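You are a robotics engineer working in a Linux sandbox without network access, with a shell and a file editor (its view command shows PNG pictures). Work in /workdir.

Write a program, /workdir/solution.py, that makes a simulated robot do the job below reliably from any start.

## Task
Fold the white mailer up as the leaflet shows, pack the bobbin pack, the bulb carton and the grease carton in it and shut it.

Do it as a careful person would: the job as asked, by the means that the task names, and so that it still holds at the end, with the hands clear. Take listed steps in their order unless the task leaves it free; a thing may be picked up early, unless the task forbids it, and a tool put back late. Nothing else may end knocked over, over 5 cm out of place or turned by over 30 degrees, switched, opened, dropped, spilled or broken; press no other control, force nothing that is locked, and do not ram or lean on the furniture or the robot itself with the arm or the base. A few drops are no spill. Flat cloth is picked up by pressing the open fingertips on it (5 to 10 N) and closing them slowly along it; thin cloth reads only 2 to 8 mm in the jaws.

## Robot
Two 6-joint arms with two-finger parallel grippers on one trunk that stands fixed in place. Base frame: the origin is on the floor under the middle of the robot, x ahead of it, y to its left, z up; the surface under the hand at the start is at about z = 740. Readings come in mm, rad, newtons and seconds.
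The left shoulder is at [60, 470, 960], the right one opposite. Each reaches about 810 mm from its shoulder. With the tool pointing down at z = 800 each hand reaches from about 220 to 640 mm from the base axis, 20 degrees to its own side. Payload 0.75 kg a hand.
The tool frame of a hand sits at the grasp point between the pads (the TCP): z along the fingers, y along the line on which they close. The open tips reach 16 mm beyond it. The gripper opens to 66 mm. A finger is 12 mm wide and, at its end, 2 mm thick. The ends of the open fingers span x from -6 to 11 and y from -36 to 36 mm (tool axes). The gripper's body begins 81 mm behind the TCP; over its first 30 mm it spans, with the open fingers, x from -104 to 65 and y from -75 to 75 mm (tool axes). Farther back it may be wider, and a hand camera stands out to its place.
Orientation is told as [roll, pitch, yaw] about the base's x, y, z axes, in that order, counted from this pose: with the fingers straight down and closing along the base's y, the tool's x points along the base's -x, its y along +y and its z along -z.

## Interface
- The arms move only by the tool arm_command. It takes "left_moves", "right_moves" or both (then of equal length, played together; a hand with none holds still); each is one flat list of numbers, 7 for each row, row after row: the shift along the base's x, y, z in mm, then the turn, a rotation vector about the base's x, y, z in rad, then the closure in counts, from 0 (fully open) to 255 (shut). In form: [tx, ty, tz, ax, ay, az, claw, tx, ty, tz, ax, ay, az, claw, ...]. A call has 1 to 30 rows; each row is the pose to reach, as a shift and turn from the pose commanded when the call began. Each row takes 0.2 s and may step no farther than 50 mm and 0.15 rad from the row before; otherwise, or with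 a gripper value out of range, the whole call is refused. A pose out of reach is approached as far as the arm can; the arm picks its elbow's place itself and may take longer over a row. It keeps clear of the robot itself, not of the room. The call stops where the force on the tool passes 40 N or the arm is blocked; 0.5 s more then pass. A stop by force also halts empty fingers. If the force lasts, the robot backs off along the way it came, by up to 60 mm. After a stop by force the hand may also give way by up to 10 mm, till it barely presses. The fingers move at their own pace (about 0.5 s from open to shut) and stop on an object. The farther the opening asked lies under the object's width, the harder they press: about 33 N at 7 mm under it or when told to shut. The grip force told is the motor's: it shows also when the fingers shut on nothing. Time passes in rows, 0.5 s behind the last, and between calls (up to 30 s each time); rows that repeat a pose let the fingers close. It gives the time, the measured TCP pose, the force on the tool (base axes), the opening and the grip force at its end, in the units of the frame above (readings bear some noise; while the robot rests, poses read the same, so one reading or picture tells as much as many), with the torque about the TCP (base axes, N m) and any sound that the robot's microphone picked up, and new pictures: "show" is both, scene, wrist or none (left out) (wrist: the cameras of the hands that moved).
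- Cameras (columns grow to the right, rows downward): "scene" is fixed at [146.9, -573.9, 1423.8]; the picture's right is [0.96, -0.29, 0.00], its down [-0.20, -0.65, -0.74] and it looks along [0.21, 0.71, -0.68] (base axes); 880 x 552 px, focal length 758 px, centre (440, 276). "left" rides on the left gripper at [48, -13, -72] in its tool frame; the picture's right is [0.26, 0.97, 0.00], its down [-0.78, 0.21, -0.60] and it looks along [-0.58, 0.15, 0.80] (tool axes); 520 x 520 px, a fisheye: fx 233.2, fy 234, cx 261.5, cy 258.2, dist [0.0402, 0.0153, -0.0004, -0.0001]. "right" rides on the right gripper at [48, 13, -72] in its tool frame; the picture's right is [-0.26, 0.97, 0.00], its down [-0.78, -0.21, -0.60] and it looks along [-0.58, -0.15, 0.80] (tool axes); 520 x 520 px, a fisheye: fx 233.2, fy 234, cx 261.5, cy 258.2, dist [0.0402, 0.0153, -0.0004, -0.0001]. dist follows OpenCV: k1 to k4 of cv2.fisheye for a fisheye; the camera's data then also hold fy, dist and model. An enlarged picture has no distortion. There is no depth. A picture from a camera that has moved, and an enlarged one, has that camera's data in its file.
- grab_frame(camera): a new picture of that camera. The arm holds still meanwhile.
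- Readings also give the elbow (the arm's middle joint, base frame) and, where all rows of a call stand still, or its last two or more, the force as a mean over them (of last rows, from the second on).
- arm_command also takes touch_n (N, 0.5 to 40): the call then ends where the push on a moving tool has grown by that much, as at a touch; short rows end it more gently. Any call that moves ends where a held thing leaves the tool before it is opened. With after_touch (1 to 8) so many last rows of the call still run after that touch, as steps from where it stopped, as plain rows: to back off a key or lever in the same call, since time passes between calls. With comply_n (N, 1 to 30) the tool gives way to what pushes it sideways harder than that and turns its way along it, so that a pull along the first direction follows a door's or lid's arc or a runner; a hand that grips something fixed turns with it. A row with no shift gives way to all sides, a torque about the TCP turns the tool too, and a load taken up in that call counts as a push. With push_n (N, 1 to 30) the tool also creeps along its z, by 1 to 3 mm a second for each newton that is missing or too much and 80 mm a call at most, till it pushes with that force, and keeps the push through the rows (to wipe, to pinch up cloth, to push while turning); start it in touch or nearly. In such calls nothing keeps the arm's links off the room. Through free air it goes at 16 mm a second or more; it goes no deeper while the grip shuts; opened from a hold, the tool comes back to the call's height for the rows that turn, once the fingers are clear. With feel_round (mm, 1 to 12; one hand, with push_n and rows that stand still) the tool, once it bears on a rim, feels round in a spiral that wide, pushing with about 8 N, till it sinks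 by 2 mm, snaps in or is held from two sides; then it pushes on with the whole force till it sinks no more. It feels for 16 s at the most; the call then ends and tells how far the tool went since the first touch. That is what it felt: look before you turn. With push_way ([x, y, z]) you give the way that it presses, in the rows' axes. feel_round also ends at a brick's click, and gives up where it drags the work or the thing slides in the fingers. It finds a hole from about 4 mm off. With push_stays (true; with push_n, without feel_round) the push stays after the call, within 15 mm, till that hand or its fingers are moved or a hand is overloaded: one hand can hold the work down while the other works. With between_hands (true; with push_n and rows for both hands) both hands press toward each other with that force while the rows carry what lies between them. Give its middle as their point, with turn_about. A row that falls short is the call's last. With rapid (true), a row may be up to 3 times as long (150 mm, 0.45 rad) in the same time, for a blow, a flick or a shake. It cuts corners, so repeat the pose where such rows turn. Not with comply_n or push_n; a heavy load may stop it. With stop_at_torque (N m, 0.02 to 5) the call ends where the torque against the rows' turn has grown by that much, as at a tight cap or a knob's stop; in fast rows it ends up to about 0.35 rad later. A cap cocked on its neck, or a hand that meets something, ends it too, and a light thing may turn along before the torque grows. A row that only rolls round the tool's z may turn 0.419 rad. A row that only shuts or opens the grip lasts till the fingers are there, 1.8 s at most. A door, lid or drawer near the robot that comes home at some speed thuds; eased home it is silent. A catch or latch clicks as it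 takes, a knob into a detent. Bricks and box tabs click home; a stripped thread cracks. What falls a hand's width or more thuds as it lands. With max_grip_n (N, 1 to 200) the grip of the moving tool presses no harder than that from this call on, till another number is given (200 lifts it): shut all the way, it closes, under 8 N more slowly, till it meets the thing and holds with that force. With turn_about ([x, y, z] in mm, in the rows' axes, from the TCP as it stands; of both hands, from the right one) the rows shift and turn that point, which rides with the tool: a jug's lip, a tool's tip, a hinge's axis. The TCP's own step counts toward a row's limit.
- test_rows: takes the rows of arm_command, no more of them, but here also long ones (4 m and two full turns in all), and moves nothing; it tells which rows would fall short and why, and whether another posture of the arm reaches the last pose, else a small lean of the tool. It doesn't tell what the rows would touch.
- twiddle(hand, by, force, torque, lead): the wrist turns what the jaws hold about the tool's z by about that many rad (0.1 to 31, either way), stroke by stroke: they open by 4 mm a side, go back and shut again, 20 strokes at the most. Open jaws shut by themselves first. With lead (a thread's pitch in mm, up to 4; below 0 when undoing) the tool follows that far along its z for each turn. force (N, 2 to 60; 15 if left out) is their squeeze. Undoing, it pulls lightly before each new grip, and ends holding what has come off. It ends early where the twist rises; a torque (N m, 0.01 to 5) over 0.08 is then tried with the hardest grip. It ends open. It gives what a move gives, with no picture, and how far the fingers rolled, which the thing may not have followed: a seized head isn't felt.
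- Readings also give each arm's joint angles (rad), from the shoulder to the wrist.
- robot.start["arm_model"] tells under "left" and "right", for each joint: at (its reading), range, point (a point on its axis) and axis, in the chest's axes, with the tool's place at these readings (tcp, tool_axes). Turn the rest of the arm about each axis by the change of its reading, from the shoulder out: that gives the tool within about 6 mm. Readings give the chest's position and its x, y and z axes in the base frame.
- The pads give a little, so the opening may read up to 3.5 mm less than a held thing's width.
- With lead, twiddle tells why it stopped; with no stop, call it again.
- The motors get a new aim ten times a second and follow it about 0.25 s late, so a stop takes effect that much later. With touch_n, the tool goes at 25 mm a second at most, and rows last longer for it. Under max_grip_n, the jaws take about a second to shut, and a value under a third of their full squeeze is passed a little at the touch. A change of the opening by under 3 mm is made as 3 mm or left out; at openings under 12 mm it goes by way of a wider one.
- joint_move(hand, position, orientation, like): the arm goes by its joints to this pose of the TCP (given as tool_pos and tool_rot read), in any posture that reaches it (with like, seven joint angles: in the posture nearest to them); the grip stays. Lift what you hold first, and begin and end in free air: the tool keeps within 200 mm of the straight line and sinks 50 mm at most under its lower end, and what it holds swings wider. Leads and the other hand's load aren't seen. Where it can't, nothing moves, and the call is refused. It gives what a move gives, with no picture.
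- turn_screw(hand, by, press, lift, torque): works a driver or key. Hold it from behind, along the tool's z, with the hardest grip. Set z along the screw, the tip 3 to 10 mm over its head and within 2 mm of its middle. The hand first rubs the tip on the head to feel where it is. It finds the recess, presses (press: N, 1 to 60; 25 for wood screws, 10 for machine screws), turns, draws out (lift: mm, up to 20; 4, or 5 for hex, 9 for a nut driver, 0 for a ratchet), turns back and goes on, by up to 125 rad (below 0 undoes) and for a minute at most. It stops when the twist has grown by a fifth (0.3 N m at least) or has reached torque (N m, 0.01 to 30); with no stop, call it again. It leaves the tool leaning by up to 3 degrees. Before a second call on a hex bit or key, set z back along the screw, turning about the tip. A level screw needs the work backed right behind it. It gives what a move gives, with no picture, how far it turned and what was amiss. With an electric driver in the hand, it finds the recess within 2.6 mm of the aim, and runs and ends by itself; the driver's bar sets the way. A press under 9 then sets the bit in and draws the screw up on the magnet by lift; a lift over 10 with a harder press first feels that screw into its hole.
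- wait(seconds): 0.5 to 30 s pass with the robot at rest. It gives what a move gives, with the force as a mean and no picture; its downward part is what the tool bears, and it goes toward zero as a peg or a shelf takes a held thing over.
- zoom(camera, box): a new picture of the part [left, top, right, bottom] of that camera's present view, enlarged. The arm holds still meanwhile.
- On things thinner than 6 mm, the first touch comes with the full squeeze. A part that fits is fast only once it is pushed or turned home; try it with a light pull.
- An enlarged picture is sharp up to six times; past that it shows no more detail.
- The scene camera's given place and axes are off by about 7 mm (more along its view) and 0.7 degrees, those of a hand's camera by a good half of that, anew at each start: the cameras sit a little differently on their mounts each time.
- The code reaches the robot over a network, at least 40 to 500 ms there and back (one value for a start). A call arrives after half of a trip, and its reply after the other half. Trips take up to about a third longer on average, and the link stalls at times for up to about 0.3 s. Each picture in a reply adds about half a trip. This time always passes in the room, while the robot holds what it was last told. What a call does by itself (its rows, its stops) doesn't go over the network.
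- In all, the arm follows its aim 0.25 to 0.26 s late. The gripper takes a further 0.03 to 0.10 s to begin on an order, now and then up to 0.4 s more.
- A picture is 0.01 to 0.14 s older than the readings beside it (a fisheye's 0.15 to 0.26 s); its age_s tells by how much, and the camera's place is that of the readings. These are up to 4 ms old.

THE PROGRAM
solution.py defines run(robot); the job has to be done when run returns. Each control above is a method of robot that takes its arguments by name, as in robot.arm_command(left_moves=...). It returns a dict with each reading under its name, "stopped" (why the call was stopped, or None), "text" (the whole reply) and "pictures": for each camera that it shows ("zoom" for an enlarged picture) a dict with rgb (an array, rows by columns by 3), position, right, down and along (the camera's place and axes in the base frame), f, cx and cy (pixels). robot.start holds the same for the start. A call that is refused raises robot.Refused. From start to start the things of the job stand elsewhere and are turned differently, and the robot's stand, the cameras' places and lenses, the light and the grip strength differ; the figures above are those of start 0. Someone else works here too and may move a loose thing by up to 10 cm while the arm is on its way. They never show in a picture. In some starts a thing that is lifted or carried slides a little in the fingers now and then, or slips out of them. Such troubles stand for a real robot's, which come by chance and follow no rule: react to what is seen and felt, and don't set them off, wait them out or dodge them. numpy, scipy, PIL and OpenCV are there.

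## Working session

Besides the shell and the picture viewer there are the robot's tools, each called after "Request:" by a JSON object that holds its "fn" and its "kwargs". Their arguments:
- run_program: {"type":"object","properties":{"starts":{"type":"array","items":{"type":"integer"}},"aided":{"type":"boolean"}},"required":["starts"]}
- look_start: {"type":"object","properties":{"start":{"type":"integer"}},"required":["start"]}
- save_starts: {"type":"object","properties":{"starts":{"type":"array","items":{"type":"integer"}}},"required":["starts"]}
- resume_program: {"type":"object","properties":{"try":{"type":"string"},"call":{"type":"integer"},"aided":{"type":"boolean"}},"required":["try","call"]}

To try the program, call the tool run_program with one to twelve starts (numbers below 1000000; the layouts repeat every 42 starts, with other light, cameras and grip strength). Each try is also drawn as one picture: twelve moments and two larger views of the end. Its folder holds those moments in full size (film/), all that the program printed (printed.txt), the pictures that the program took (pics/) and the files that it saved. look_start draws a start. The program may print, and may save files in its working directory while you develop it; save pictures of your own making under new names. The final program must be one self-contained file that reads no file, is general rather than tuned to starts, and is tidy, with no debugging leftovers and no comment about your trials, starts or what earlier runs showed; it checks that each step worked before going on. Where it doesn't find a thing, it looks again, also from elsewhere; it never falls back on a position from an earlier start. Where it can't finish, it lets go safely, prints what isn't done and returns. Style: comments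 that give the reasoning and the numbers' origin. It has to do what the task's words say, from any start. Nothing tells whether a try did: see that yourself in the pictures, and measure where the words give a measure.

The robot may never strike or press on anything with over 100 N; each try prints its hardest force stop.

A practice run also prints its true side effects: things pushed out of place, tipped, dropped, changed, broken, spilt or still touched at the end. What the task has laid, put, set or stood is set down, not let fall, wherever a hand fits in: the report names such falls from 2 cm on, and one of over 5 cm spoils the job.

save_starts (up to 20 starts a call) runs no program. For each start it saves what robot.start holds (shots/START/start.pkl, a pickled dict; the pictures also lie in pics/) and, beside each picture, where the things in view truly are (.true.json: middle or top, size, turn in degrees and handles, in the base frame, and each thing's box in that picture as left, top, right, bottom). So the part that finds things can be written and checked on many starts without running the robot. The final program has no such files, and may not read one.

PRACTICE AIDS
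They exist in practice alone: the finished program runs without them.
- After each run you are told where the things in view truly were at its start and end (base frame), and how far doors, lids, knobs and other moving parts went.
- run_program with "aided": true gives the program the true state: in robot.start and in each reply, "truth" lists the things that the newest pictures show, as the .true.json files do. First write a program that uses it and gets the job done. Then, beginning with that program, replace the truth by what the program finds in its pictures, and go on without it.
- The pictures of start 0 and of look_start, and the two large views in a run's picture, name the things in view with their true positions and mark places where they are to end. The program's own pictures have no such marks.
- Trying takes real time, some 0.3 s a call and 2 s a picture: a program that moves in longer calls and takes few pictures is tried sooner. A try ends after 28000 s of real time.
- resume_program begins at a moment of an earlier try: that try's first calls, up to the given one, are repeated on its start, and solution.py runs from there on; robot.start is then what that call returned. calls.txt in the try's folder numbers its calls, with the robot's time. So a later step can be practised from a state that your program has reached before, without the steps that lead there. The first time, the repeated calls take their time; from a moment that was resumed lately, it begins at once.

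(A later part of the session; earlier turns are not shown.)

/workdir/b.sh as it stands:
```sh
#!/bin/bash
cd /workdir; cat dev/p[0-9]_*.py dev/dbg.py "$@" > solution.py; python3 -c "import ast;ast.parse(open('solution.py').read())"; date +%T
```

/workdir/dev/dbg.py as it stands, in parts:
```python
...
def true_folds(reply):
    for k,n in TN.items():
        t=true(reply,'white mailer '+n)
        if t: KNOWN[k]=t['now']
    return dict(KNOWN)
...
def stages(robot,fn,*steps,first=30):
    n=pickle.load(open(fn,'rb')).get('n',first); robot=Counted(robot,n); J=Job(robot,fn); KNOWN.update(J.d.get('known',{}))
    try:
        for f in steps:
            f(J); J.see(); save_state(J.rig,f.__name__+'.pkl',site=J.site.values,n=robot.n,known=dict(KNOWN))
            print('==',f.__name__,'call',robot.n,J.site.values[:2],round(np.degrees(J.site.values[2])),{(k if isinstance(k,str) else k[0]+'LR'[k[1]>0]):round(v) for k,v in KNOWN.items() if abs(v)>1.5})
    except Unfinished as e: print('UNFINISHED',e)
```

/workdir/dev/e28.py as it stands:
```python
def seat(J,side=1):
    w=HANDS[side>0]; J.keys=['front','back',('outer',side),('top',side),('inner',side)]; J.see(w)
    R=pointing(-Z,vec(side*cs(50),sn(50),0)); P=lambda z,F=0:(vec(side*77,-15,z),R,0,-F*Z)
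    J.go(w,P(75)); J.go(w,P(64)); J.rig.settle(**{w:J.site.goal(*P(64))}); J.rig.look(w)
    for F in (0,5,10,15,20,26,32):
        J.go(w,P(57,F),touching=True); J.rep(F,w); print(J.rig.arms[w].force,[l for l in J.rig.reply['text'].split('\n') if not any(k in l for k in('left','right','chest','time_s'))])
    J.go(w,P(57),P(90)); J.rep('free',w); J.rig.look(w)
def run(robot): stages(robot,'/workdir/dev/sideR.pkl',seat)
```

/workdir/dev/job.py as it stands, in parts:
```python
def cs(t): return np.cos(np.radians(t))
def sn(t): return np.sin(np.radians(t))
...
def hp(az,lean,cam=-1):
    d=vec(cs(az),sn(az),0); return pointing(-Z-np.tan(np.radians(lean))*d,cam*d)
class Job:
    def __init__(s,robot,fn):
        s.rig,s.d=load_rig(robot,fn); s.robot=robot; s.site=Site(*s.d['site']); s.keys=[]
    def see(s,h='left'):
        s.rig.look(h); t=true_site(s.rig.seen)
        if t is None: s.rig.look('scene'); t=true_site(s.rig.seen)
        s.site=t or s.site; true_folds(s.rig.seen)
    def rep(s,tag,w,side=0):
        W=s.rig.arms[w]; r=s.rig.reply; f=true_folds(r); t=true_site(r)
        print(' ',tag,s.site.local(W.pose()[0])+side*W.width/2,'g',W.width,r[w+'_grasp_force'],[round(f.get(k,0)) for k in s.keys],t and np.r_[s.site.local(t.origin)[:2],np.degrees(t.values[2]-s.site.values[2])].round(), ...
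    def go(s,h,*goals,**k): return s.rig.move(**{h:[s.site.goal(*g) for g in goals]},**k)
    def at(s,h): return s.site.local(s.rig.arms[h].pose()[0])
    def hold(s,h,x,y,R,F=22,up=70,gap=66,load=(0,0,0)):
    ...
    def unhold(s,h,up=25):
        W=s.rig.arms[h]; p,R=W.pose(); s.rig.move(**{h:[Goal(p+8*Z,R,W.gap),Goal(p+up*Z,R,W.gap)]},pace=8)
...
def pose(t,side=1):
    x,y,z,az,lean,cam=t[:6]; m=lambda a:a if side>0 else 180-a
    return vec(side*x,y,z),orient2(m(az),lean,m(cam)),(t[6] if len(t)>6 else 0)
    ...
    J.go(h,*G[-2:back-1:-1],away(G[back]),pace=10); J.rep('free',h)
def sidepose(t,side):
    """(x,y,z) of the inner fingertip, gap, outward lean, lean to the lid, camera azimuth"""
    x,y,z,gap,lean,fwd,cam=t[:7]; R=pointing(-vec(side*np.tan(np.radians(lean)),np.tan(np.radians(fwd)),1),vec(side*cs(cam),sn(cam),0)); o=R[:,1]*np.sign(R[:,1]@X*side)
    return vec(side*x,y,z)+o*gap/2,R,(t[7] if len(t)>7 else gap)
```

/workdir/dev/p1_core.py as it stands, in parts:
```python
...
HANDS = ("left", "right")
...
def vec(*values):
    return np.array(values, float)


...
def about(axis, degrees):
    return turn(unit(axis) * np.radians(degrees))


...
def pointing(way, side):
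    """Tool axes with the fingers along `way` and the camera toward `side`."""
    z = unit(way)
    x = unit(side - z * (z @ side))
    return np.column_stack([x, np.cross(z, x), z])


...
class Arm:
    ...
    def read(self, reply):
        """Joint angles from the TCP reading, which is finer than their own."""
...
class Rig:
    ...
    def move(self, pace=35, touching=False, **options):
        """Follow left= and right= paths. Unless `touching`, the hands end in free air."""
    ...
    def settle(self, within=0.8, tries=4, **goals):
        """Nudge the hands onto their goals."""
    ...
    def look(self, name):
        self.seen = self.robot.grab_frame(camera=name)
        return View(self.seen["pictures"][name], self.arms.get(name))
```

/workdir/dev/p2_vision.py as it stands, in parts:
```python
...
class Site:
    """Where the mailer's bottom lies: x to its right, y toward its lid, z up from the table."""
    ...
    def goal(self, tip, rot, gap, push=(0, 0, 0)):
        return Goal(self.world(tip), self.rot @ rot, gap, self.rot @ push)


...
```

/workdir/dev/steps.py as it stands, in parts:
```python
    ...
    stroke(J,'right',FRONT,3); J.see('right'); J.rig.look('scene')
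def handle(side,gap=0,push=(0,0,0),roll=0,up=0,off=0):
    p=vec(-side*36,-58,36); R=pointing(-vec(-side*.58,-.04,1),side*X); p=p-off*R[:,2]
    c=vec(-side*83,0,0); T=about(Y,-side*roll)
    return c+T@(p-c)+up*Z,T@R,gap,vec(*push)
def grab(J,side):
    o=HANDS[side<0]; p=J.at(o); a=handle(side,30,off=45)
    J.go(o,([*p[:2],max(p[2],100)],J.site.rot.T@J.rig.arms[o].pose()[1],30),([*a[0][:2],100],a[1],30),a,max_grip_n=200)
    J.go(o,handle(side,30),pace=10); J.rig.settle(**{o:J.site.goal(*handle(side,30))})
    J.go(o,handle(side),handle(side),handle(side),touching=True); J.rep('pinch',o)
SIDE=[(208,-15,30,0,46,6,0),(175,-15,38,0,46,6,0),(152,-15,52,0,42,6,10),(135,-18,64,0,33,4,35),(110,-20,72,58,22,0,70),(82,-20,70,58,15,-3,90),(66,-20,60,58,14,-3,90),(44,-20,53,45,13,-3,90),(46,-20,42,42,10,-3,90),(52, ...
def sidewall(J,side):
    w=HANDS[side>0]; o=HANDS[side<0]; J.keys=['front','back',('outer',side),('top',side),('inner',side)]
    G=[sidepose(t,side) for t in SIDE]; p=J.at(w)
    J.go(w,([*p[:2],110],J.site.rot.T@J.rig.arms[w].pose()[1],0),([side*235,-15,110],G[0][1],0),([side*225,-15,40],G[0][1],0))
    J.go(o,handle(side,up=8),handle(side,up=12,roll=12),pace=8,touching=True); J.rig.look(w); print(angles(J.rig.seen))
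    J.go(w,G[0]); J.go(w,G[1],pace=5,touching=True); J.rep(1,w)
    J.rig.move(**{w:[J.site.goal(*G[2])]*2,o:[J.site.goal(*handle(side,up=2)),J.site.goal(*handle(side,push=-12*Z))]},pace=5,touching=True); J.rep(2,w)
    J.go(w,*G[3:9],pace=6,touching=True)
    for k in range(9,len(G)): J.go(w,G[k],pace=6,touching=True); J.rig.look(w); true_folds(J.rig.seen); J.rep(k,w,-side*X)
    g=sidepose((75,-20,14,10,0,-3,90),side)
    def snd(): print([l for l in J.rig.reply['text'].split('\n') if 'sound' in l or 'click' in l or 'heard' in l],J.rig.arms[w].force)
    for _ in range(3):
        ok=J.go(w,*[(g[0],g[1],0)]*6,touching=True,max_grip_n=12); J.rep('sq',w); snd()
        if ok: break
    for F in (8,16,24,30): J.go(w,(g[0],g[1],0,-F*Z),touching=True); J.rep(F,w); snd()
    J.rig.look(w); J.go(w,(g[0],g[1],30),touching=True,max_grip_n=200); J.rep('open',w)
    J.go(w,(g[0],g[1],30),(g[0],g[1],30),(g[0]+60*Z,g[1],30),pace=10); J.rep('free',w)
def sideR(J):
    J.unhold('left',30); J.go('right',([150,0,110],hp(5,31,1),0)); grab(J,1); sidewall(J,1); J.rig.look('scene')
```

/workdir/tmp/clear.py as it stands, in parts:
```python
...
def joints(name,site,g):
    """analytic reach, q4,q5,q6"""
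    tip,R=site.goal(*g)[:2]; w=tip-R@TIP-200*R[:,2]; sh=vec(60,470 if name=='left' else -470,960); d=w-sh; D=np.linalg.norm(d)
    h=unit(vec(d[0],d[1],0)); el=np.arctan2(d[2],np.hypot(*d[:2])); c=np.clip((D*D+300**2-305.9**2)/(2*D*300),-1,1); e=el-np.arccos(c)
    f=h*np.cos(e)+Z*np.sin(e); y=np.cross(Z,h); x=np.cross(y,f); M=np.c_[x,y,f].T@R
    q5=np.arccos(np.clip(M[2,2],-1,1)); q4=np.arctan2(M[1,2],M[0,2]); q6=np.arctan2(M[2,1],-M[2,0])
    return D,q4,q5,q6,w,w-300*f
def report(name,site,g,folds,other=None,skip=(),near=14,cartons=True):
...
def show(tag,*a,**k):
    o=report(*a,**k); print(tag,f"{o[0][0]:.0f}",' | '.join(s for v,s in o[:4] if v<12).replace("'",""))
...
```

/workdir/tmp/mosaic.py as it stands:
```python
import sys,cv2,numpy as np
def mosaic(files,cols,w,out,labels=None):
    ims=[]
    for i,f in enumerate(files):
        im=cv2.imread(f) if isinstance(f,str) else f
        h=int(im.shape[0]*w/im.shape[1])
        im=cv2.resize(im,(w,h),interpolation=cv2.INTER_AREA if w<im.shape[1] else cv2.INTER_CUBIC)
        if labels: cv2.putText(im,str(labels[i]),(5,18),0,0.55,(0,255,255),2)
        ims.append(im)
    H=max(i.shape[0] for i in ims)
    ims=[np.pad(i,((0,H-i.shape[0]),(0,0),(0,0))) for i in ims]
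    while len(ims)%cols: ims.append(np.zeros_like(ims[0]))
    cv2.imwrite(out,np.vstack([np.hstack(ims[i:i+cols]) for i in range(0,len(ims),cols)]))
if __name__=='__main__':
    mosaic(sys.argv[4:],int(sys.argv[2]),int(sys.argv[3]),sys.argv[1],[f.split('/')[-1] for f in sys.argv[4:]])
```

Request:
{"fn": "resume_program", "kwargs": {"try": "062_start39", "call": 200, "aided": true}}

```text
start 39: the program ran to its end; ended at 518 s after 14 calls; force stops 0; side effects: parcel front is still touched; picture: runs/063_start39/film.png
truly, at the start (base frame, mm): white mailer middle [320.0, 115.0, 741.0], turned -90.0 degrees; bobbin pack middle [511.0, -94.0, 748.0], turned -104.0 degrees; white mailer inside top [324.0, 115.0, 743.0], turned -90.0 degrees; bulb carton middle [423.0, -125.0, 753.0], turned 169.0 degrees; grease carton middle [324.0, -195.0, 750.0], turned -52.0 degrees; white mailer left back ear middle [399.0, 219.0, 741.0], turned to 0.0 degrees (shut 90.0, open 0.0); white mailer back wall middle [400.0, 115.0, 741.0], turned to -0.0 degrees (shut 90.0, open 0.0); white mailer left outer wall middle [319.0, 225.0, 741.0], turned to -0.0 degrees (shut 90.0, open 0.0); white mailer left lid wing middle [480.0, 207.0, 741.0], turned to 0.0 degrees (shut 90.0, open 0.0); white mailer left wall top middle [319.0, 255.0, 741.0], turned to 0.0 degrees (shut 90.0, open 0.0); white mailer lid middle [479.0, 115.0, 741.0], turned to -0.0 degrees (shut 90.0, open 0.0); white mailer left inner wall middle [319.0, 284.0, 741.0], turned to 0.0 degrees (shut 90.0, open 0.0); white mailer left front ear middle [240.0, 218.0, 741.0], turned to -0.0 degrees (shut 90.0, open 0.0); white mailer front wall middle [239.0, 115.0, 741.0], turned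 to -0.0 degrees (shut 90.0, open 0.0); white mailer right back ear middle [399.0, 12.0, 741.0], turned to 0.0 degrees (shut 90.0, open 0.0); white mailer right lid wing middle [480.0, 24.0, 741.0], turned to 0.0 degrees (shut 90.0, open 0.0)
truly, at the end (base frame, mm): white mailer middle [367.0, 109.0, 742.0], turned -90.0 degrees; white mailer inside top [370.0, 109.0, 743.0], turned -90.0 degrees; grease carton middle [324.0, -195.0, 750.0], turned -52.0 degrees; white mailer right wall top middle [366.0, 29.0, 795.0], turned to 87.0 degrees (shut 90.0, open 0.0); white mailer front wall middle [311.0, 109.0, 768.0], turned to 87.1 degrees (shut 90.0, open 0.0); white mailer left front ear middle [334.0, 192.0, 768.0], turned to 83.1 degrees (shut 90.0, open 0.0); white mailer right inner wall middle [367.0, 33.0, 769.0], turned to 92.2 degrees (shut 90.0, open 0.0); white mailer right front ear middle [335.0, 29.0, 768.0], turned to 89.4 degrees (shut 90.0, open 0.0); white mailer right outer wall middle [367.0, 26.0, 768.0], turned to 89.4 degrees (shut 90.0, open 0.0); white mailer right lid wing middle [424.0, 18.0, 848.0], turned to 0.1 degrees (shut 90.0, open 0.0); white mailer right back ear middle [398.0, 29.0, 768.0], turned to 89.4 degrees (shut 90.0, open 0.0); white mailer left back ear middle [398.0, 191.0, 768.0], turned to 84.8 degrees (shut 90.0, open 0.0); white mailer left outer wall middle [366.0, 219.0, 742.0], turned to 0.8 degrees (shut 90.0, open 0.0); white mailer lid middle [424.0, 109.0, 847.0], turned to 0.2 degrees (shut 90.0, open 0.0); white mailer left wall top middle [366.0, 249.0, 743.0], turned to 1.2 degrees (shut 90.0, open 0.0); white mailer back wall middle [421.0, 109.0, 768.0], turned to 88.1 degrees (shut 90.0, open 0.0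)
truly, parts that move: white mailer left back ear turns from 90 (shut) to 0 (open) degrees: 0 at the start, 0 to 85 on the way, 84.8 at the end; white mailer back wall turns from 90 (shut) to 0 (open) degrees: -0 at the start, -0 to 88.1 on the way, 88.1 at the end; white mailer left outer wall turns from 90 (shut) to 0 (open) degrees: -0 at the start, -0.1 to 6.5 on the way, 0.8 at the end; white mailer left lid wing turns from 90 (shut) to 0 (open) degrees: 0 at the start, 0 to 41.5 on the way, 41.5 at the end; white mailer left wall top turns from 90 (shut) to 0 (open) degrees: 0 at the start, 0 to 3 on the way, 1.2 at the end; white mailer lid turns from 90 (shut) to 0 (open) degrees: -0 at the start, -0 to 0.2 on the way, 0.2 at the end; white mailer left inner wall turns from 90 (shut) to 0 (open) degrees: 0 at the start, 0 to 0.1 on the way, 0.1 at the end; white mailer left front ear turns from 90 (shut) to 0 (open) degrees: -0 at the start, -0 to 83.2 on the way, 83.1 at the end
  0 [ 76.9 -15.1  58.4] g 0.0 23.9 [87, 83, 90, 72, 107] [0. 0. 0.] 
[ -9.  -16.8   1.7] []
  5 [ 76.4 -14.9  57.4] g 0.0 23.9 [87, 83, 90, 72, 106] [0. 0. 0.] 
[-11.  -16.5   4.5] []
  10 [ 76.1 -14.9  56.9] g 0.0 24.4 [87, 83, 90, 77, 102] [0. 0. 0.] 
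[-6.  -9.8  9.5] []
  15 [ 76.2 -14.8  56.6] g 0.0 23.6 [87, 83, 90, 80, 99] [0. 0. 0.] 
[ 4.5  8.9 14.8] ['heard: click, click']
  20 [ 75.9 -14.7  56.6] g 0.0 23.7 [87, 83, 90, 80, 99] [0. 0. 0.] 
[-2.6 -2.6 16.8] []
  26 [ 75.6 -14.9  55.9] g 0.0 23.7 [87, 83, 90, 86, 94] [0. 0. 0.] 
[ 5.6 11.1 20.6] []
  32 [ 76.5 -14.8  56.1] g 0.0 23.9 [87, 83, 90, 87, 93] [0. 0. 0.] 
[ -6.  -10.7  22.9] []
  free [ 78.1 -13.8  83.1] g 0.0 24.1 [87, 83, 89, 87, 92] [0. 0. 0.] 
== seat call 214 [367. 109.] -90 {'front': 87, 'back': 83, 'front earL': 83, 'back earL': 85, 'back earR': 89, 'outerR': 89, 'topR': 87, 'innerR': 92, 'wingL': 42, 'front earR': 89}
```

```bash
cd /workdir && cp runs/063_start39/seat.pkl dev/seat.pkl; cd tmp && cat > s19.py <<'E'
from opt import *
exec(open('/workdir/dev/job.py').read().split('class Job')[0]); s=open('/workdir/dev/job.py').read(); exec(s[s.index('def sidepose'):])
s=open('/workdir/dev/steps.py').read(); exec(s[s.index('def handle'):s.index('def sidewall')])
FO=[(0,0),(0,0),(28,28),(39,35),(63,27),(84,19),(90,56),(90,90),(90,103),(90,135),(90,158)]
for side,site in((1,Site(371,109,-np.pi/2)),(-1,Site(371,109,-np.pi/2)),(-1,Site(385,60,np.radians(-85))),(-1,Site(385,60,np.radians(-100)))):
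    h=HANDS[side>0]; o=HANDS[side<0]; hold=handle(side,3); hold=(hold[0]+(6*side,0,0),*hold[1:3]); out=[]
    for i,(t,(a,b)) in enumerate(zip(SIDE,FO)):
        f={'front':87,'back':82 if side>0 else 88,('wing',-1):42,('outer',side):a,('top',side):b/2,('inner',side):b/2}
        for s_ in(-1,1): f['front ear',s_]=f['back ear',s_]=82 if a<70 or s_!=side else 90
        if side<0: f['outer',1]=f['top',1]=f['inner',1]=90
        g=sidepose(t,side); r=report(h,site,g,f,other=hold,skip=[(k,side) for k in('outer','top','inner')],cartons=side>0); out.append(f"{r[0][0]:.0f} {r[0][1]}"+(f" {r[1][1]}" if r[1][0]<4 else ''))
    print(h,site.values,' | '.join(out).replace("'",""))
    show(f'hold {np.round(joints(o,site,hold)[:4],1)}',o,site,hold,f,skip=['front']); g=handle(side,3,up=12,roll=12)[:3]; print(np.round(joints(o,site,g)[:4],1))
E
python3 s19.py
```

```text
right [371.  109.   -1.6] 4 eye-table:14 | 12 eye-table:22 | 14 q5:0.63 | 14 q5:0.63 | 16 q5:0.67 | 22 other:84 | 12 other:64 | -3 other:34 | -7 other:25 | -11 other:18 | -11 other:19 reach:578
hold [330.2  -1.1   0.4  -1.3] -0 q5:0.39 | f-@45-(front ear, -1):15 | rail@100-(wing, -1):22
[298.7  -1.6   0.6  -0.7]
left [371.  109.   -1.6] 22 q6:2.48 | 25 q6:2.43 | 22 q6:2.49 | 11 q6:2.67 | -1 q6:2.87 | 3 q6:2.80 | -6 eye@88-(wing, -1):4 | -11 eye@96-(wing, -1):1 other:34 | -13 eye@104-(wing, -1):0 other:25 | -14 eye@112-(wing, -1):0 other:18 | -13 eye@112-(wing, -1):1 other:19
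hold [502.8   0.4   0.5   2.3] 5 f+@45-(top, 1):10 | f+@42-(inner, 1):10 | q5:0.53 | f+@48-(outer, 1):14
[459.2   1.1   0.4   1.6]
left [385.   60.   -1.5] 22 q6:2.48 | 23 q5:0.79 | 19 q5:0.72 | 13 q5:0.61 | 8 q5:0.53 | 8 eye@88-(wing, -1):19 | -6 eye@88-(wing, -1):4 | -11 eye@96-(wing, -1):1 other:34 | -13 eye@104-(wing, -1):0 other:25 | -14 eye@112-(wing, -1):0 other:18 | -13 eye@112-(wing, -1):1 other:19
hold [471.    0.6   0.5   1.9] 5 f+@45-(top, 1):10 | f+@42-(inner, 1):10 | q5:0.53 | f+@48-(outer, 1):14
[433.6   1.2   0.5   1.3]
left [385.   60.   -1.7] 32 eye-table:42 | 36 q5:1.00 | 31 q6:2.33 | 16 q6:2.58 | -1 q6:2.87 | -3 q6:2.90 | -6 eye@88-(wing, -1):4 q6:2.84 | -11 eye@96-(wing, -1):1 other:34 | -13 eye@104-(wing, -1):0 other:25 | -14 eye@112-(wing, -1):0 other:18 | -13 eye@112-(wing, -1):1 other:19
hold [467.3   0.4   0.4   2.5] -0 q5:0.39 | f+@45-(top, 1):10 | f+@42-(inner, 1):10 | f+@48-(outer, 1):14
[420.2   1.4   0.2   1.4]
```

```bash
cd /workdir && python3 - <<'E'
s=open('dev/steps.py').read()
a=s.index("def handle"); 
s=s[:a]+'''def handle(side,gap=0,push=(0,0,0),roll=0,up=0,off=0):
    p=vec(-side*32,-57,39); R=pointing(-vec(-side*.7,-.03,1),side*X); p=p-off*R[:,2]
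    c=vec(-side*83,0,0); T=about(Y,-side*roll)
    return c+T@(p-c)+up*Z,T@R,gap,vec(*push)
def grab(J,side):
    o=HANDS[side<0]; p=J.at(o); a=handle(side,30,off=45)
    J.go(o,([*p[:2],max(p[2],100)],J.site.rot.T@J.rig.arms[o].pose()[1],30),([*a[0][:2],100],a[1],30),a,max_grip_n=200)
    J.go(o,handle(side,30),pace=10); J.rig.settle(**{o:J.site.goal(*handle(side,30))})
    J.go(o,handle(side),handle(side),handle(side),touching=True); J.rep('pinch',o)
def letgo(J,side):
    o=HANDS[side<0]; J.go(o,handle(side),touching=True); J.go(o,handle(side,30),handle(side,30),handle(side,30,off=45),pace=12)
SIDE=[(208,-15,32,0,46,6,0),(175,-15,38,0,46,6,0),(152,-15,52,0,42,6,10),(135,-18,64,0,33,4,35),(110,-20,72,58,22,0,70),(82,-20,70,58,15,-3,90),(66,-20,60,58,14,-6,90),(44,-20,53,45,12,-10,90),(46,-20,42,42,9,-11,90),(52,-20,26,35,4,-11,90),(57,-20,12,30,0,-11,90)]
def heard(J): return J.rig.reply.get('heard')
def sidewall(J,side,to=None):
    w=HANDS[side>0]; o=HANDS[side<0]; J.keys=['front','back',('outer',side),('top',side),('inner',side),('wing',side)]
    G=[sidepose(t,side) for t in SIDE]; p=J.at(w)
    J.go(w,([*p[:2],130],J.site.rot.T@J.rig.arms[w].pose()[1],0),([side*235,-15,130],G[0][1],0))
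    J.go(o,handle(side,up=8),pace=8,touching=True)
    if to is not None: J.site=Site(*to); J.go(o,handle(side,up=8),pace=15,touching=True)
    J.go(o,handle(side,up=12,roll=12),pace=8,touching=True)
    J.go(w,([side*225,-15,60],G[0][1],0),G[0]); J.go(w,G[1],pace=5,touching=True); J.rep(1,w)
    J.rig.move(**{w:[J.site.goal(*G[2])]*2,o:[J.site.goal(*handle(side,up=2)),J.site.goal(*handle(side,push=-12*Z))]},pace=5,touching=True); J.rep(2,w)
    J.go(w,*G[3:6],pace=6,touching=True); J.see(w); J.go(w,*G[6:],pace=6,touching=True); J.rig.look(w); true_folds(J.rig.seen); J.rep('in',w,-side*X)
    g=sidepose((75,-20,16,10,0,-11,90),side)
    for _ in range(3):
        ok=J.go(w,*[(g[0],g[1],0)]*6,touching=True,max_grip_n=12); J.rep('sq',w)
        if ok: break
    for F in (10,20,30): J.go(w,(g[0],g[1],0,-F*Z),touching=True); J.rep(F,w); print(heard(J))
    J.go(w,(g[0],g[1],0),touching=True); J.go(w,(g[0],g[1],30),(g[0],g[1],30),(g[0]-60*g[1][:,2],g[1],30),pace=10,max_grip_n=200); J.rep('free',w)
    R=pointing(-Z,vec(side*cs(50),sn(50),0)); P=lambda z,F=0:(vec(side*77,-18,z),R,0,-F*Z)
    J.go(w,P(75)); J.see(w); J.go(w,P(64)); J.rig.settle(**{w:J.site.goal(*P(64))})
    for F in (15,30): J.go(w,P(57,F),touching=True); J.rep(F,w); print(heard(J))
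    J.go(w,P(57),P(90)); J.rep('free',w)
def sideR(J):
    J.unhold('left',30); J.go('right',([150,0,110],hp(5,31,1),0)); grab(J,1); sidewall(J,1); letgo(J,1)
def sideL(J):
    J.go('left',([-150,-40,110],handle(1)[1],30)); J.see(); grab(J,-1); sidewall(J,-1,vec(385,60,np.radians(-85))); letgo(J,-1)
'''
open('dev/steps.py','w').write(s)
open('dev/e28.py','w').write("def let(J): letgo(J,1)\ndef run(robot): stages(robot,'/workdir/dev/seat.pkl',let,sideL)\n")
E
./b.sh dev/job.py dev/steps.py dev/e28.py
```

```text
03:02:38
```

Request:
{"fn": "resume_program", "kwargs": {"try": "063_start39", "call": 214, "aided": true}}

```text
start 39: the program ran to its end; ended at 597 s after 40 calls; force stops 2, the hardest at 40 N; side effects: none; picture: runs/064_start39/film.png
truly, at the start (base frame, mm): white mailer middle [320.0, 115.0, 741.0], turned -90.0 degrees; bobbin pack middle [511.0, -94.0, 748.0], turned -104.0 degrees; white mailer inside top [324.0, 115.0, 743.0], turned -90.0 degrees; bulb carton middle [423.0, -125.0, 753.0], turned 169.0 degrees; grease carton middle [324.0, -195.0, 750.0], turned -52.0 degrees; white mailer left back ear middle [399.0, 219.0, 741.0], turned to 0.0 degrees (shut 90.0, open 0.0); white mailer back wall middle [400.0, 115.0, 741.0], turned to -0.0 degrees (shut 90.0, open 0.0); white mailer left outer wall middle [319.0, 225.0, 741.0], turned to -0.0 degrees (shut 90.0, open 0.0); white mailer left lid wing middle [480.0, 207.0, 741.0], turned to 0.0 degrees (shut 90.0, open 0.0); white mailer left wall top middle [319.0, 255.0, 741.0], turned to 0.0 degrees (shut 90.0, open 0.0); white mailer lid middle [479.0, 115.0, 741.0], turned to -0.0 degrees (shut 90.0, open 0.0); white mailer left inner wall middle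 [319.0, 284.0, 741.0], turned to 0.0 degrees (shut 90.0, open 0.0); white mailer left front ear middle [240.0, 218.0, 741.0], turned to -0.0 degrees (shut 90.0, open 0.0); white mailer front wall middle [239.0, 115.0, 741.0], turned to -0.0 degrees (shut 90.0, open 0.0); white mailer right back ear middle [399.0, 12.0, 741.0], turned to 0.0 degrees (shut 90.0, open 0.0); white mailer right lid wing middle [480.0, 24.0, 741.0], turned to 0.0 degrees (shut 90.0, open 0.0)
truly, at the end (base frame, mm): white mailer middle [420.0, 35.0, 741.0], turned -89.0 degrees; white mailer inside top [424.0, 35.0, 743.0], turned -89.0 degrees; bulb carton middle [424.0, -128.0, 753.0], turned 169.0 degrees; grease carton middle [324.0, -195.0, 750.0], turned -52.0 degrees; white mailer right wall top middle [422.0, -46.0, 795.0], turned to 86.5 degrees (shut 90.0, open 0.0); white mailer left front ear middle [388.0, 119.0, 767.0], turned to 77.9 degrees (shut 90.0, open 0.0); white mailer left lid wing middle [457.0, 113.0, 848.0], turned to 73.8 degrees (shut 90.0, open 0.0); white mailer left inner wall middle [418.0, 161.0, 787.0], turned to 1.4 degrees (shut 90.0, open 0.0); white mailer right inner wall middle [421.0, -42.0, 769.0], turned to 92.7 degrees (shut 90.0, open 0.0); white mailer right outer wall middle [422.0, -49.0, 768.0], turned to 89.5 degrees (shut 90.0, open 0.0); white mailer front wall middle [366.0, 34.0, 768.0], turned to 89.9 degrees (shut 90.0, open 0.0); white mailer left back ear middle [450.0, 117.0, 767.0], turned to 85.0 degrees (shut 90.0, open 0.0); white mailer left outer wall middle [418.0, 144.0, 748.0], turned to 14.8 degrees (shut 90.0, open 0.0); white mailer left wall top middle [418.0, 168.0, 759.0], turned to 88.9 degrees (shut 90.0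, open 0.0); white mailer right lid wing middle [478.0, -56.0, 848.0], turned to 0.1 degrees (shut 90.0, open 0.0); white mailer right back ear middle [452.0, -45.0, 767.0], turned to 89.5 degrees (shut 90.0, open 0.0)
truly, parts that move: white mailer left back ear turns from 90 (shut) to 0 (open) degrees: 0 at the start, 0 to 94.3 on the way, 85 at the end; white mailer back wall turns from 90 (shut) to 0 (open) degrees: -0 at the start, -0 to 88.2 on the way, 88.2 at the end; white mailer left outer wall turns from 90 (shut) to 0 (open) degrees: -0 at the start, -0.2 to 90.6 on the way, 14.8 at the end; white mailer left lid wing turns from 90 (shut) to 0 (open) degrees: 0 at the start, 0 to 141.5 on the way, 73.8 at the end; white mailer left wall top turns from 90 (shut) to 0 (open) degrees: 0 at the start, 0 to 155.5 on the way, 88.9 at the end; white mailer lid turns from 90 (shut) to 0 (open) degrees: -0 at the start, -0.7 to 0.2 on the way, -0.7 at the end; white mailer left inner wall turns from 90 (shut) to 0 (open) degrees: 0 at the start, -6.5 to 8.1 on the way, 1.4 at the end; white mailer left front ear turns from 90 (shut) to 0 (open) degrees: -0 at the start, -0 to 93.8 on the way, 77.9 at the end
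== let call 217 [367. 106.] -90 {'front': 88, 'back': 83, 'front earL': 83, 'back earL': 85, 'back earR': 89, 'outerR': 89, 'topR': 87, 'innerR': 92, 'wingL': 42, 'front earR': 89}
  pinch [ 32.4 -57.1  38. ] g 2.6 32.9 [] [ 1. -2. -1.] 
  1 [-177.   -13.4   36.5] g 0.0 24.9 [88, 88, 1, 1, 1, 42] [ 7. -4. -1.] 
  2 [-154.3  -13.4   49.9] g 0.0 25.8 [88, 88, 36, 9, 8, 42] [ 4. -3. -1.] 
  in [-68.1  13.8  56.6] g 39.0 0.3 [89, 88, 91, 25, -1, 135] [15. 15. -5.] stopped in row 13 (left hand): the force on the to
  sq [-77.   16.4  59.5] g 20.2 0.0 [89, 88, 90, 28, 1, 142] [17. 17. -4.] stopped in row 6 (left hand): the force on the too
  sq [-112.5   12.7   20.5] g 0.0 27.9 [91, 88, 17, 132, -6, 78] [18. 17. -1.] 
  10 [-116.3    4.5    9.7] g 0.0 26.8 [91, 88, 5, 142, -2, 75] [15. 14.  1.] 
None
  20 [-117.4    0.     5. ] g 0.0 27.5 [91, 88, 0, 148, -1, 75] [14. 13.  3.] 
None
  30 [-116.9   -0.8    3.9] g 0.0 27.6 [91, 88, 0, 156, -5, 75] [14. 12.  3.] 
None
  free [-83.  -33.8  73.5] g 30.1 0.0 [90, 88, 18, 90, 1, 75] [15. 15. -2.] 
  15 [-81.8 -21.7  46.5] g 0.0 25.7 [90, 88, 18, 89, 1, 74] [0. 0. 0.] 
None
  30 [-85.2 -25.9  36.3] g 0.0 25.5 [90, 88, 15, 89, 1, 74] [-3. -6.  1.] 
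None
  free [-76.5 -19.2  85.2] g 0.0 25.6 [90, 88, 15, 89, 1, 74] [-3. -5.  1.] 
== sideL call 254 [420.  35.] -89 {'front': 90, 'back': 88, 'front earL': 78, 'back earL': 85, 'outerL': 15, 'topL': 89, 'back earR': 89, 'outerR': 90, 'topR': 86, 'innerR': 93, 'wingL': 74, 'front earR': 89}
```

```bash
cd /workdir && ls runs/064_start39/pics/*.png runs/064_start39/film; python3 tmp/mosaic.py tmp/m.png 3 430 runs/064_start39/pics/*.png; sed -n '228,242p' runs/064_start39/calls.txt | tr '\n' ';'
```

```text
runs/064_start39/pics/259_left.png
runs/064_start39/pics/262_left.png
runs/064_start39/pics/264_left.png
runs/064_start39/pics/283_left.png
runs/064_start39/pics/285_left.png
runs/064_start39/pics/294_left.png
runs/064_start39/pics/302_left.png

runs/064_start39/film:
00_504s.png
01_504s.png
02_531s.png
03_531s.png
04_531s.png
05_560s.png
06_560s.png
07_591s.png
08_591s.png
09_591s.png
10_597s.png
11_597s.png
228 552.0 s arm_command;229 552.9 s arm_command;230 554.8 s arm_command;231 557.6 s arm_command;232 560.3 s arm_command;233 562.4 s arm_command;234 565.9 s arm_command;235 569.8 s arm_command;236 569.9 s grab_frame;237 573.1 s arm_command;238 573.2 s grab_frame;239 575.1 s arm_command;240 577.2 s arm_command;241 578.3 s arm_command;242 579.4 s arm_command;
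```

View /workdir/tmp/m.png

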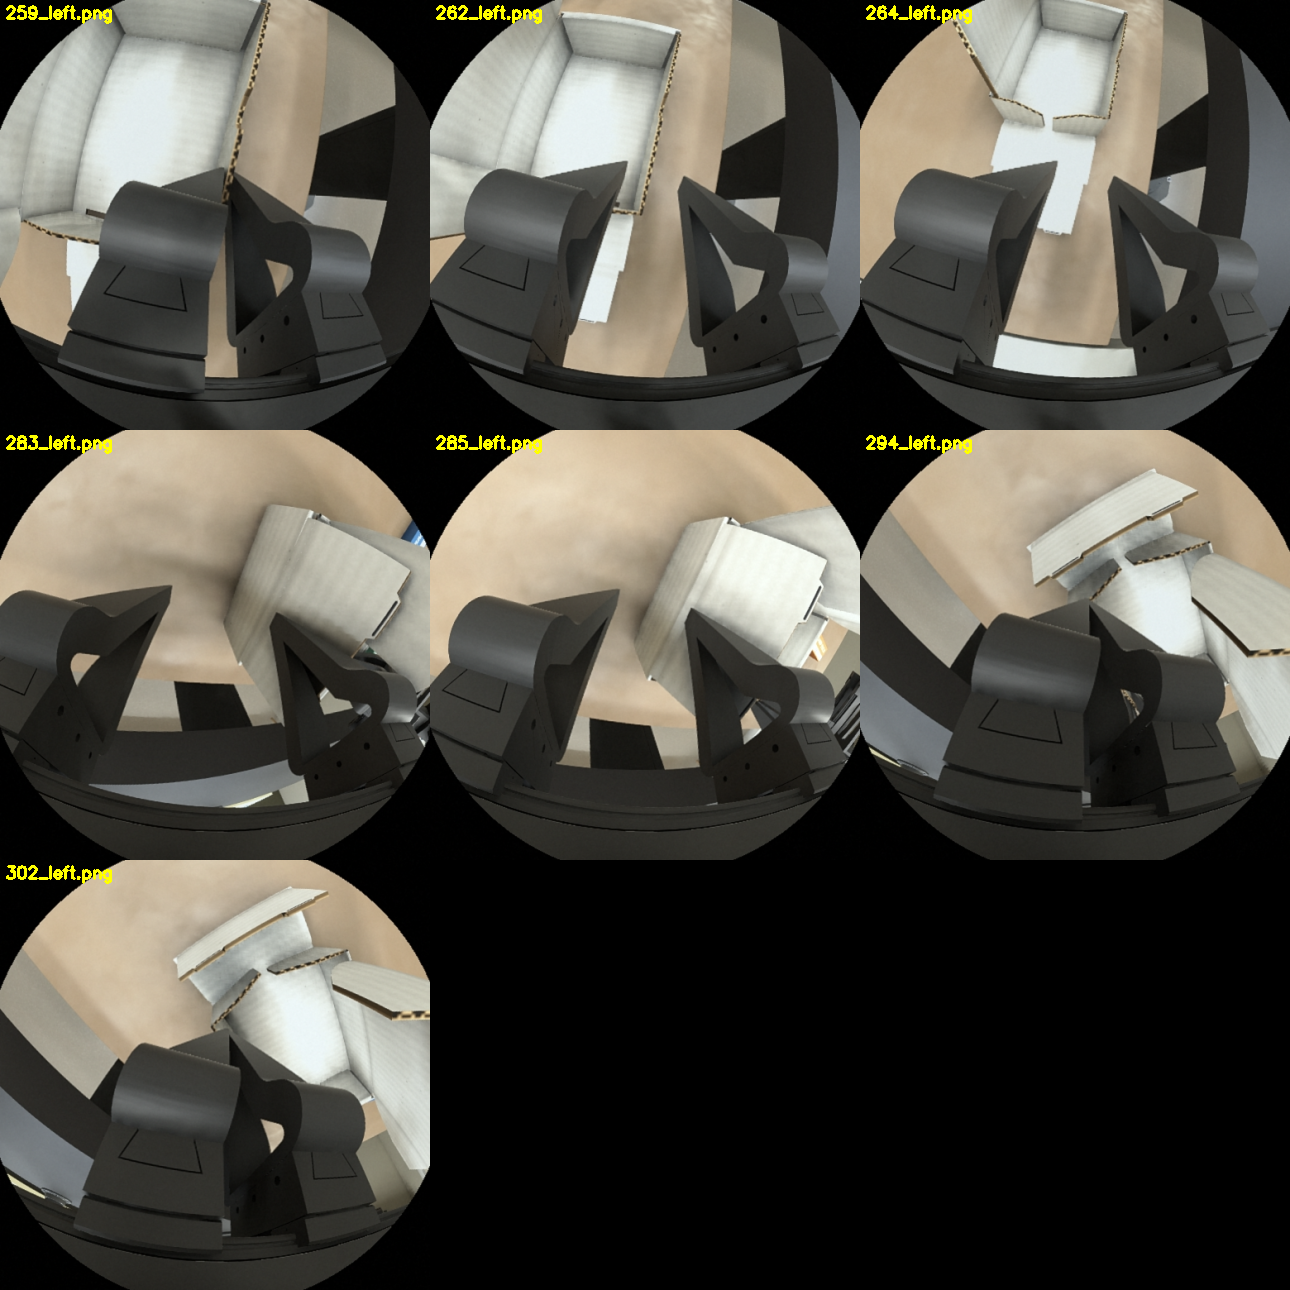

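```bash
cd /workdir && cp runs/064_start39/let.pkl dev/let.pkl; python3 - <<'E'
s=open('dev/steps.py').read()
s=s.replace("J.see(); grab(J,-1); sidewall","""J.see(); grab(J,-1); J.go('right',handle(-1,push=-15*Z),touching=True); J.keys=['back','lid',('wing',-1)]
    R=hp(180,30,1); J.go('left',([-150,-20,130],R,0),([-95,5,115],R,0)); J.go('left',([-100,60,115],R,0),([-100,125,100],R,0),pace=8,touching=True); J.rep('push','left'); J.robot.wait(seconds=5)
    J.go('left',([-100,50,115],R,0),([-150,20,130],R,0)); J.rep('back','left'); J.go('right',handle(-1),touching=True); sidewall""")
s=s.replace("J.go(w,*G[6:],pace=6,touching=True); J.rig.look(w);","ok=J.go(w,*G[6:],pace=6,touching=True); J.rig.look(w); assert ok;")
open('dev/steps.py','w').write(s)
open('dev/e28.py','w').write("def run(robot): stages(robot,'/workdir/dev/let.pkl',sideL)\n")
E
./b.sh dev/job.py dev/steps.py dev/e28.py
```

```text
03:07:24
```

Request:
{"fn": "resume_program", "kwargs": {"try": "064_start39", "call": 217, "aided": true}}

```text
start 39: the program ran to its end; ended at 617 s after 47 calls; force stops 0; side effects: none; picture: runs/065_start39/film.png
truly, at the start (base frame, mm): white mailer middle [320.0, 115.0, 741.0], turned -90.0 degrees; bobbin pack middle [511.0, -94.0, 748.0], turned -104.0 degrees; white mailer inside top [324.0, 115.0, 743.0], turned -90.0 degrees; bulb carton middle [423.0, -125.0, 753.0], turned 169.0 degrees; grease carton middle [324.0, -195.0, 750.0], turned -52.0 degrees; white mailer left back ear middle [399.0, 219.0, 741.0], turned to 0.0 degrees (shut 90.0, open 0.0); white mailer back wall middle [400.0, 115.0, 741.0], turned to -0.0 degrees (shut 90.0, open 0.0); white mailer left outer wall middle [319.0, 225.0, 741.0], turned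 to -0.0 degrees (shut 90.0, open 0.0); white mailer left lid wing middle [480.0, 207.0, 741.0], turned to 0.0 degrees (shut 90.0, open 0.0); white mailer left wall top middle [319.0, 255.0, 741.0], turned to 0.0 degrees (shut 90.0, open 0.0); white mailer lid middle [479.0, 115.0, 741.0], turned to -0.0 degrees (shut 90.0, open 0.0); white mailer left inner wall middle [319.0, 284.0, 741.0], turned to 0.0 degrees (shut 90.0, open 0.0); white mailer left front ear middle [240.0, 218.0, 741.0], turned to -0.0 degrees (shut 90.0, open 0.0); white mailer front wall middle [239.0, 115.0, 741.0], turned to -0.0 degrees (shut 90.0, open 0.0); white mailer right back ear middle [399.0, 12.0, 741.0], turned to 0.0 degrees (shut 90.0, open 0.0); white mailer right lid wing middle [480.0, 24.0, 741.0], turned to 0.0 degrees (shut 90.0, open 0.0)
truly, at the end (base frame, mm): white mailer middle [379.0, 49.0, 741.0], turned -86.0 degrees; bobbin pack middle [511.0, -94.0, 748.0], turned -104.0 degrees; white mailer inside top [383.0, 49.0, 743.0], turned -86.0 degrees; bulb carton middle [424.0, -128.0, 753.0], turned 169.0 degrees; grease carton middle [324.0, -195.0, 750.0], turned -52.0 degrees; white mailer left inner wall middle [373.0, 143.0, 805.0], turned to 35.0 degrees (shut 90.0, open 0.0); white mailer right front ear middle [353.0, -33.0, 767.0], turned to 89.4 degrees (shut 90.0, open 0.0); white mailer right wall top middle [385.0, -31.0, 795.0], turned to 86.8 degrees (shut 90.0, open 0.0); white mailer left lid wing middle [429.0, 143.0, 848.0], turned to 5.4 degrees (shut 90.0, open 0.0); white mailer left wall top middle [372.0, 165.0, 786.0], turned to 56.1 degrees (shut 90.0, open 0.0); white mailer left front ear middle [343.0, 128.0, 767.0], turned to 85.1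 degrees (shut 90.0, open 0.0); white mailer right inner wall middle [384.0, -28.0, 769.0], turned to 92.4 degrees (shut 90.0, open 0.0); white mailer right outer wall middle [385.0, -35.0, 768.0], turned to 89.4 degrees (shut 90.0, open 0.0); white mailer left outer wall middle [373.0, 149.0, 762.0], turned to 50.2 degrees (shut 90.0, open 0.0); white mailer front wall middle [325.0, 45.0, 768.0], turned to 88.5 degrees (shut 90.0, open 0.0); white mailer left back ear middle [406.0, 132.0, 767.0], turned to 85.1 degrees (shut 90.0, open 0.0)
truly, parts that move: white mailer left back ear turns from 90 (shut) to 0 (open) degrees: 0 at the start, 0 to 89.8 on the way, 85.1 at the end; white mailer back wall turns from 90 (shut) to 0 (open) degrees: -0 at the start, -0 to 90.5 on the way, 88.1 at the end; white mailer left outer wall turns from 90 (shut) to 0 (open) degrees: -0 at the start, -0 to 90.4 on the way, 50.2 at the end; white mailer left lid wing turns from 90 (shut) to 0 (open) degrees: 0 at the start, -6 to 41.6 on the way, 5.4 at the end; white mailer left wall top turns from 90 (shut) to 0 (open) degrees: 0 at the start, 0 to 99.2 on the way, 56.1 at the end; white mailer lid turns from 90 (shut) to 0 (open) degrees: -0 at the start, -0.1 to 1.4 on the way, 0.3 at the end; white mailer left inner wall turns from 90 (shut) to 0 (open) degrees: 0 at the start, 0 to 63.5 on the way, 35 at the end; white mailer left front ear turns from 90 (shut) to 0 (open) degrees: -0 at the start, -0 to 89.8 on the way, 85.1 at the end
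  pinch [ 30.9 -57.3  41.1] g 2.6 33.4 [] [ 2. -2.  0.] 
  push [-99.6 124.9 100.9] g 0.0 25.7 [88, 0, -6] [ 4. -1. -1.] 
  back [-149.1   21.8  130.7] g 0.0 26.1 [90, 1, 5] [ 4. -2. -1.] 
  1 [-174.8  -13.3   38.6] g 0.0 26.3 [90, 90, 1, 1, 1, 5] [ 9. -5.  0.] 
  2 [-154.8  -13.3   50.1] g 0.0 26.3 [90, 90, 34, 10, 9, 5] [ 6. -5.  0.] 
  in [-56.6 -16.9  13.6] g 29.4 1.1 [89, 88, 90, 99, 54, 6] [0. 0. 0.] 
  sq [-75.6 -20.7  16.9] g 22.4 9.7 [89, 88, 89, 98, 62, 6] [-1.  0.  0.] 
  10 [-75.8 -20.6  16.6] g 22.1 9.4 [89, 88, 89, 97, 63, 6] [-1.  0.  0.] 
None
  20 [-75.8 -20.5  16.4] g 22.1 10.0 [89, 88, 89, 97, 63, 6] [-1.  0.  0.] 
None
  30 [-75.9 -20.4  16.4] g 22.1 9.7 [89, 88, 89, 97, 63, 6] [-1.  0.  0.] 
None
  free [-80.9 -31.1  72.3] g 30.1 0.0 [89, 88, 59, 62, 37, 6] [-1. -1.  0.] 
  15 [-77.9 -17.   54.7] g 0.0 25.6 [88, 88, 48, 74, 46, 6] [-1.  0.  0.] 
None
  30 [-77.7 -17.   54.4] g 0.0 26.3 [88, 88, 49, 70, 51, 6] [-1.  0.  0.] 
None
  free [-77.3 -17.4  89.1] g 0.0 25.5 [88, 88, 50, 56, 35, 5] [-1.  0.  0.] 
== sideL call 264 [379.  49.] -86 {'front': 88, 'back': 88, 'front earL': 85, 'back earL': 85, 'outerL': 50, 'topL': 56, 'innerL': 35, 'back earR': 89, 'outerR': 89, 'topR': 87, 'innerR': 92, 'wingL': 5, 'front earR': 89}
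```

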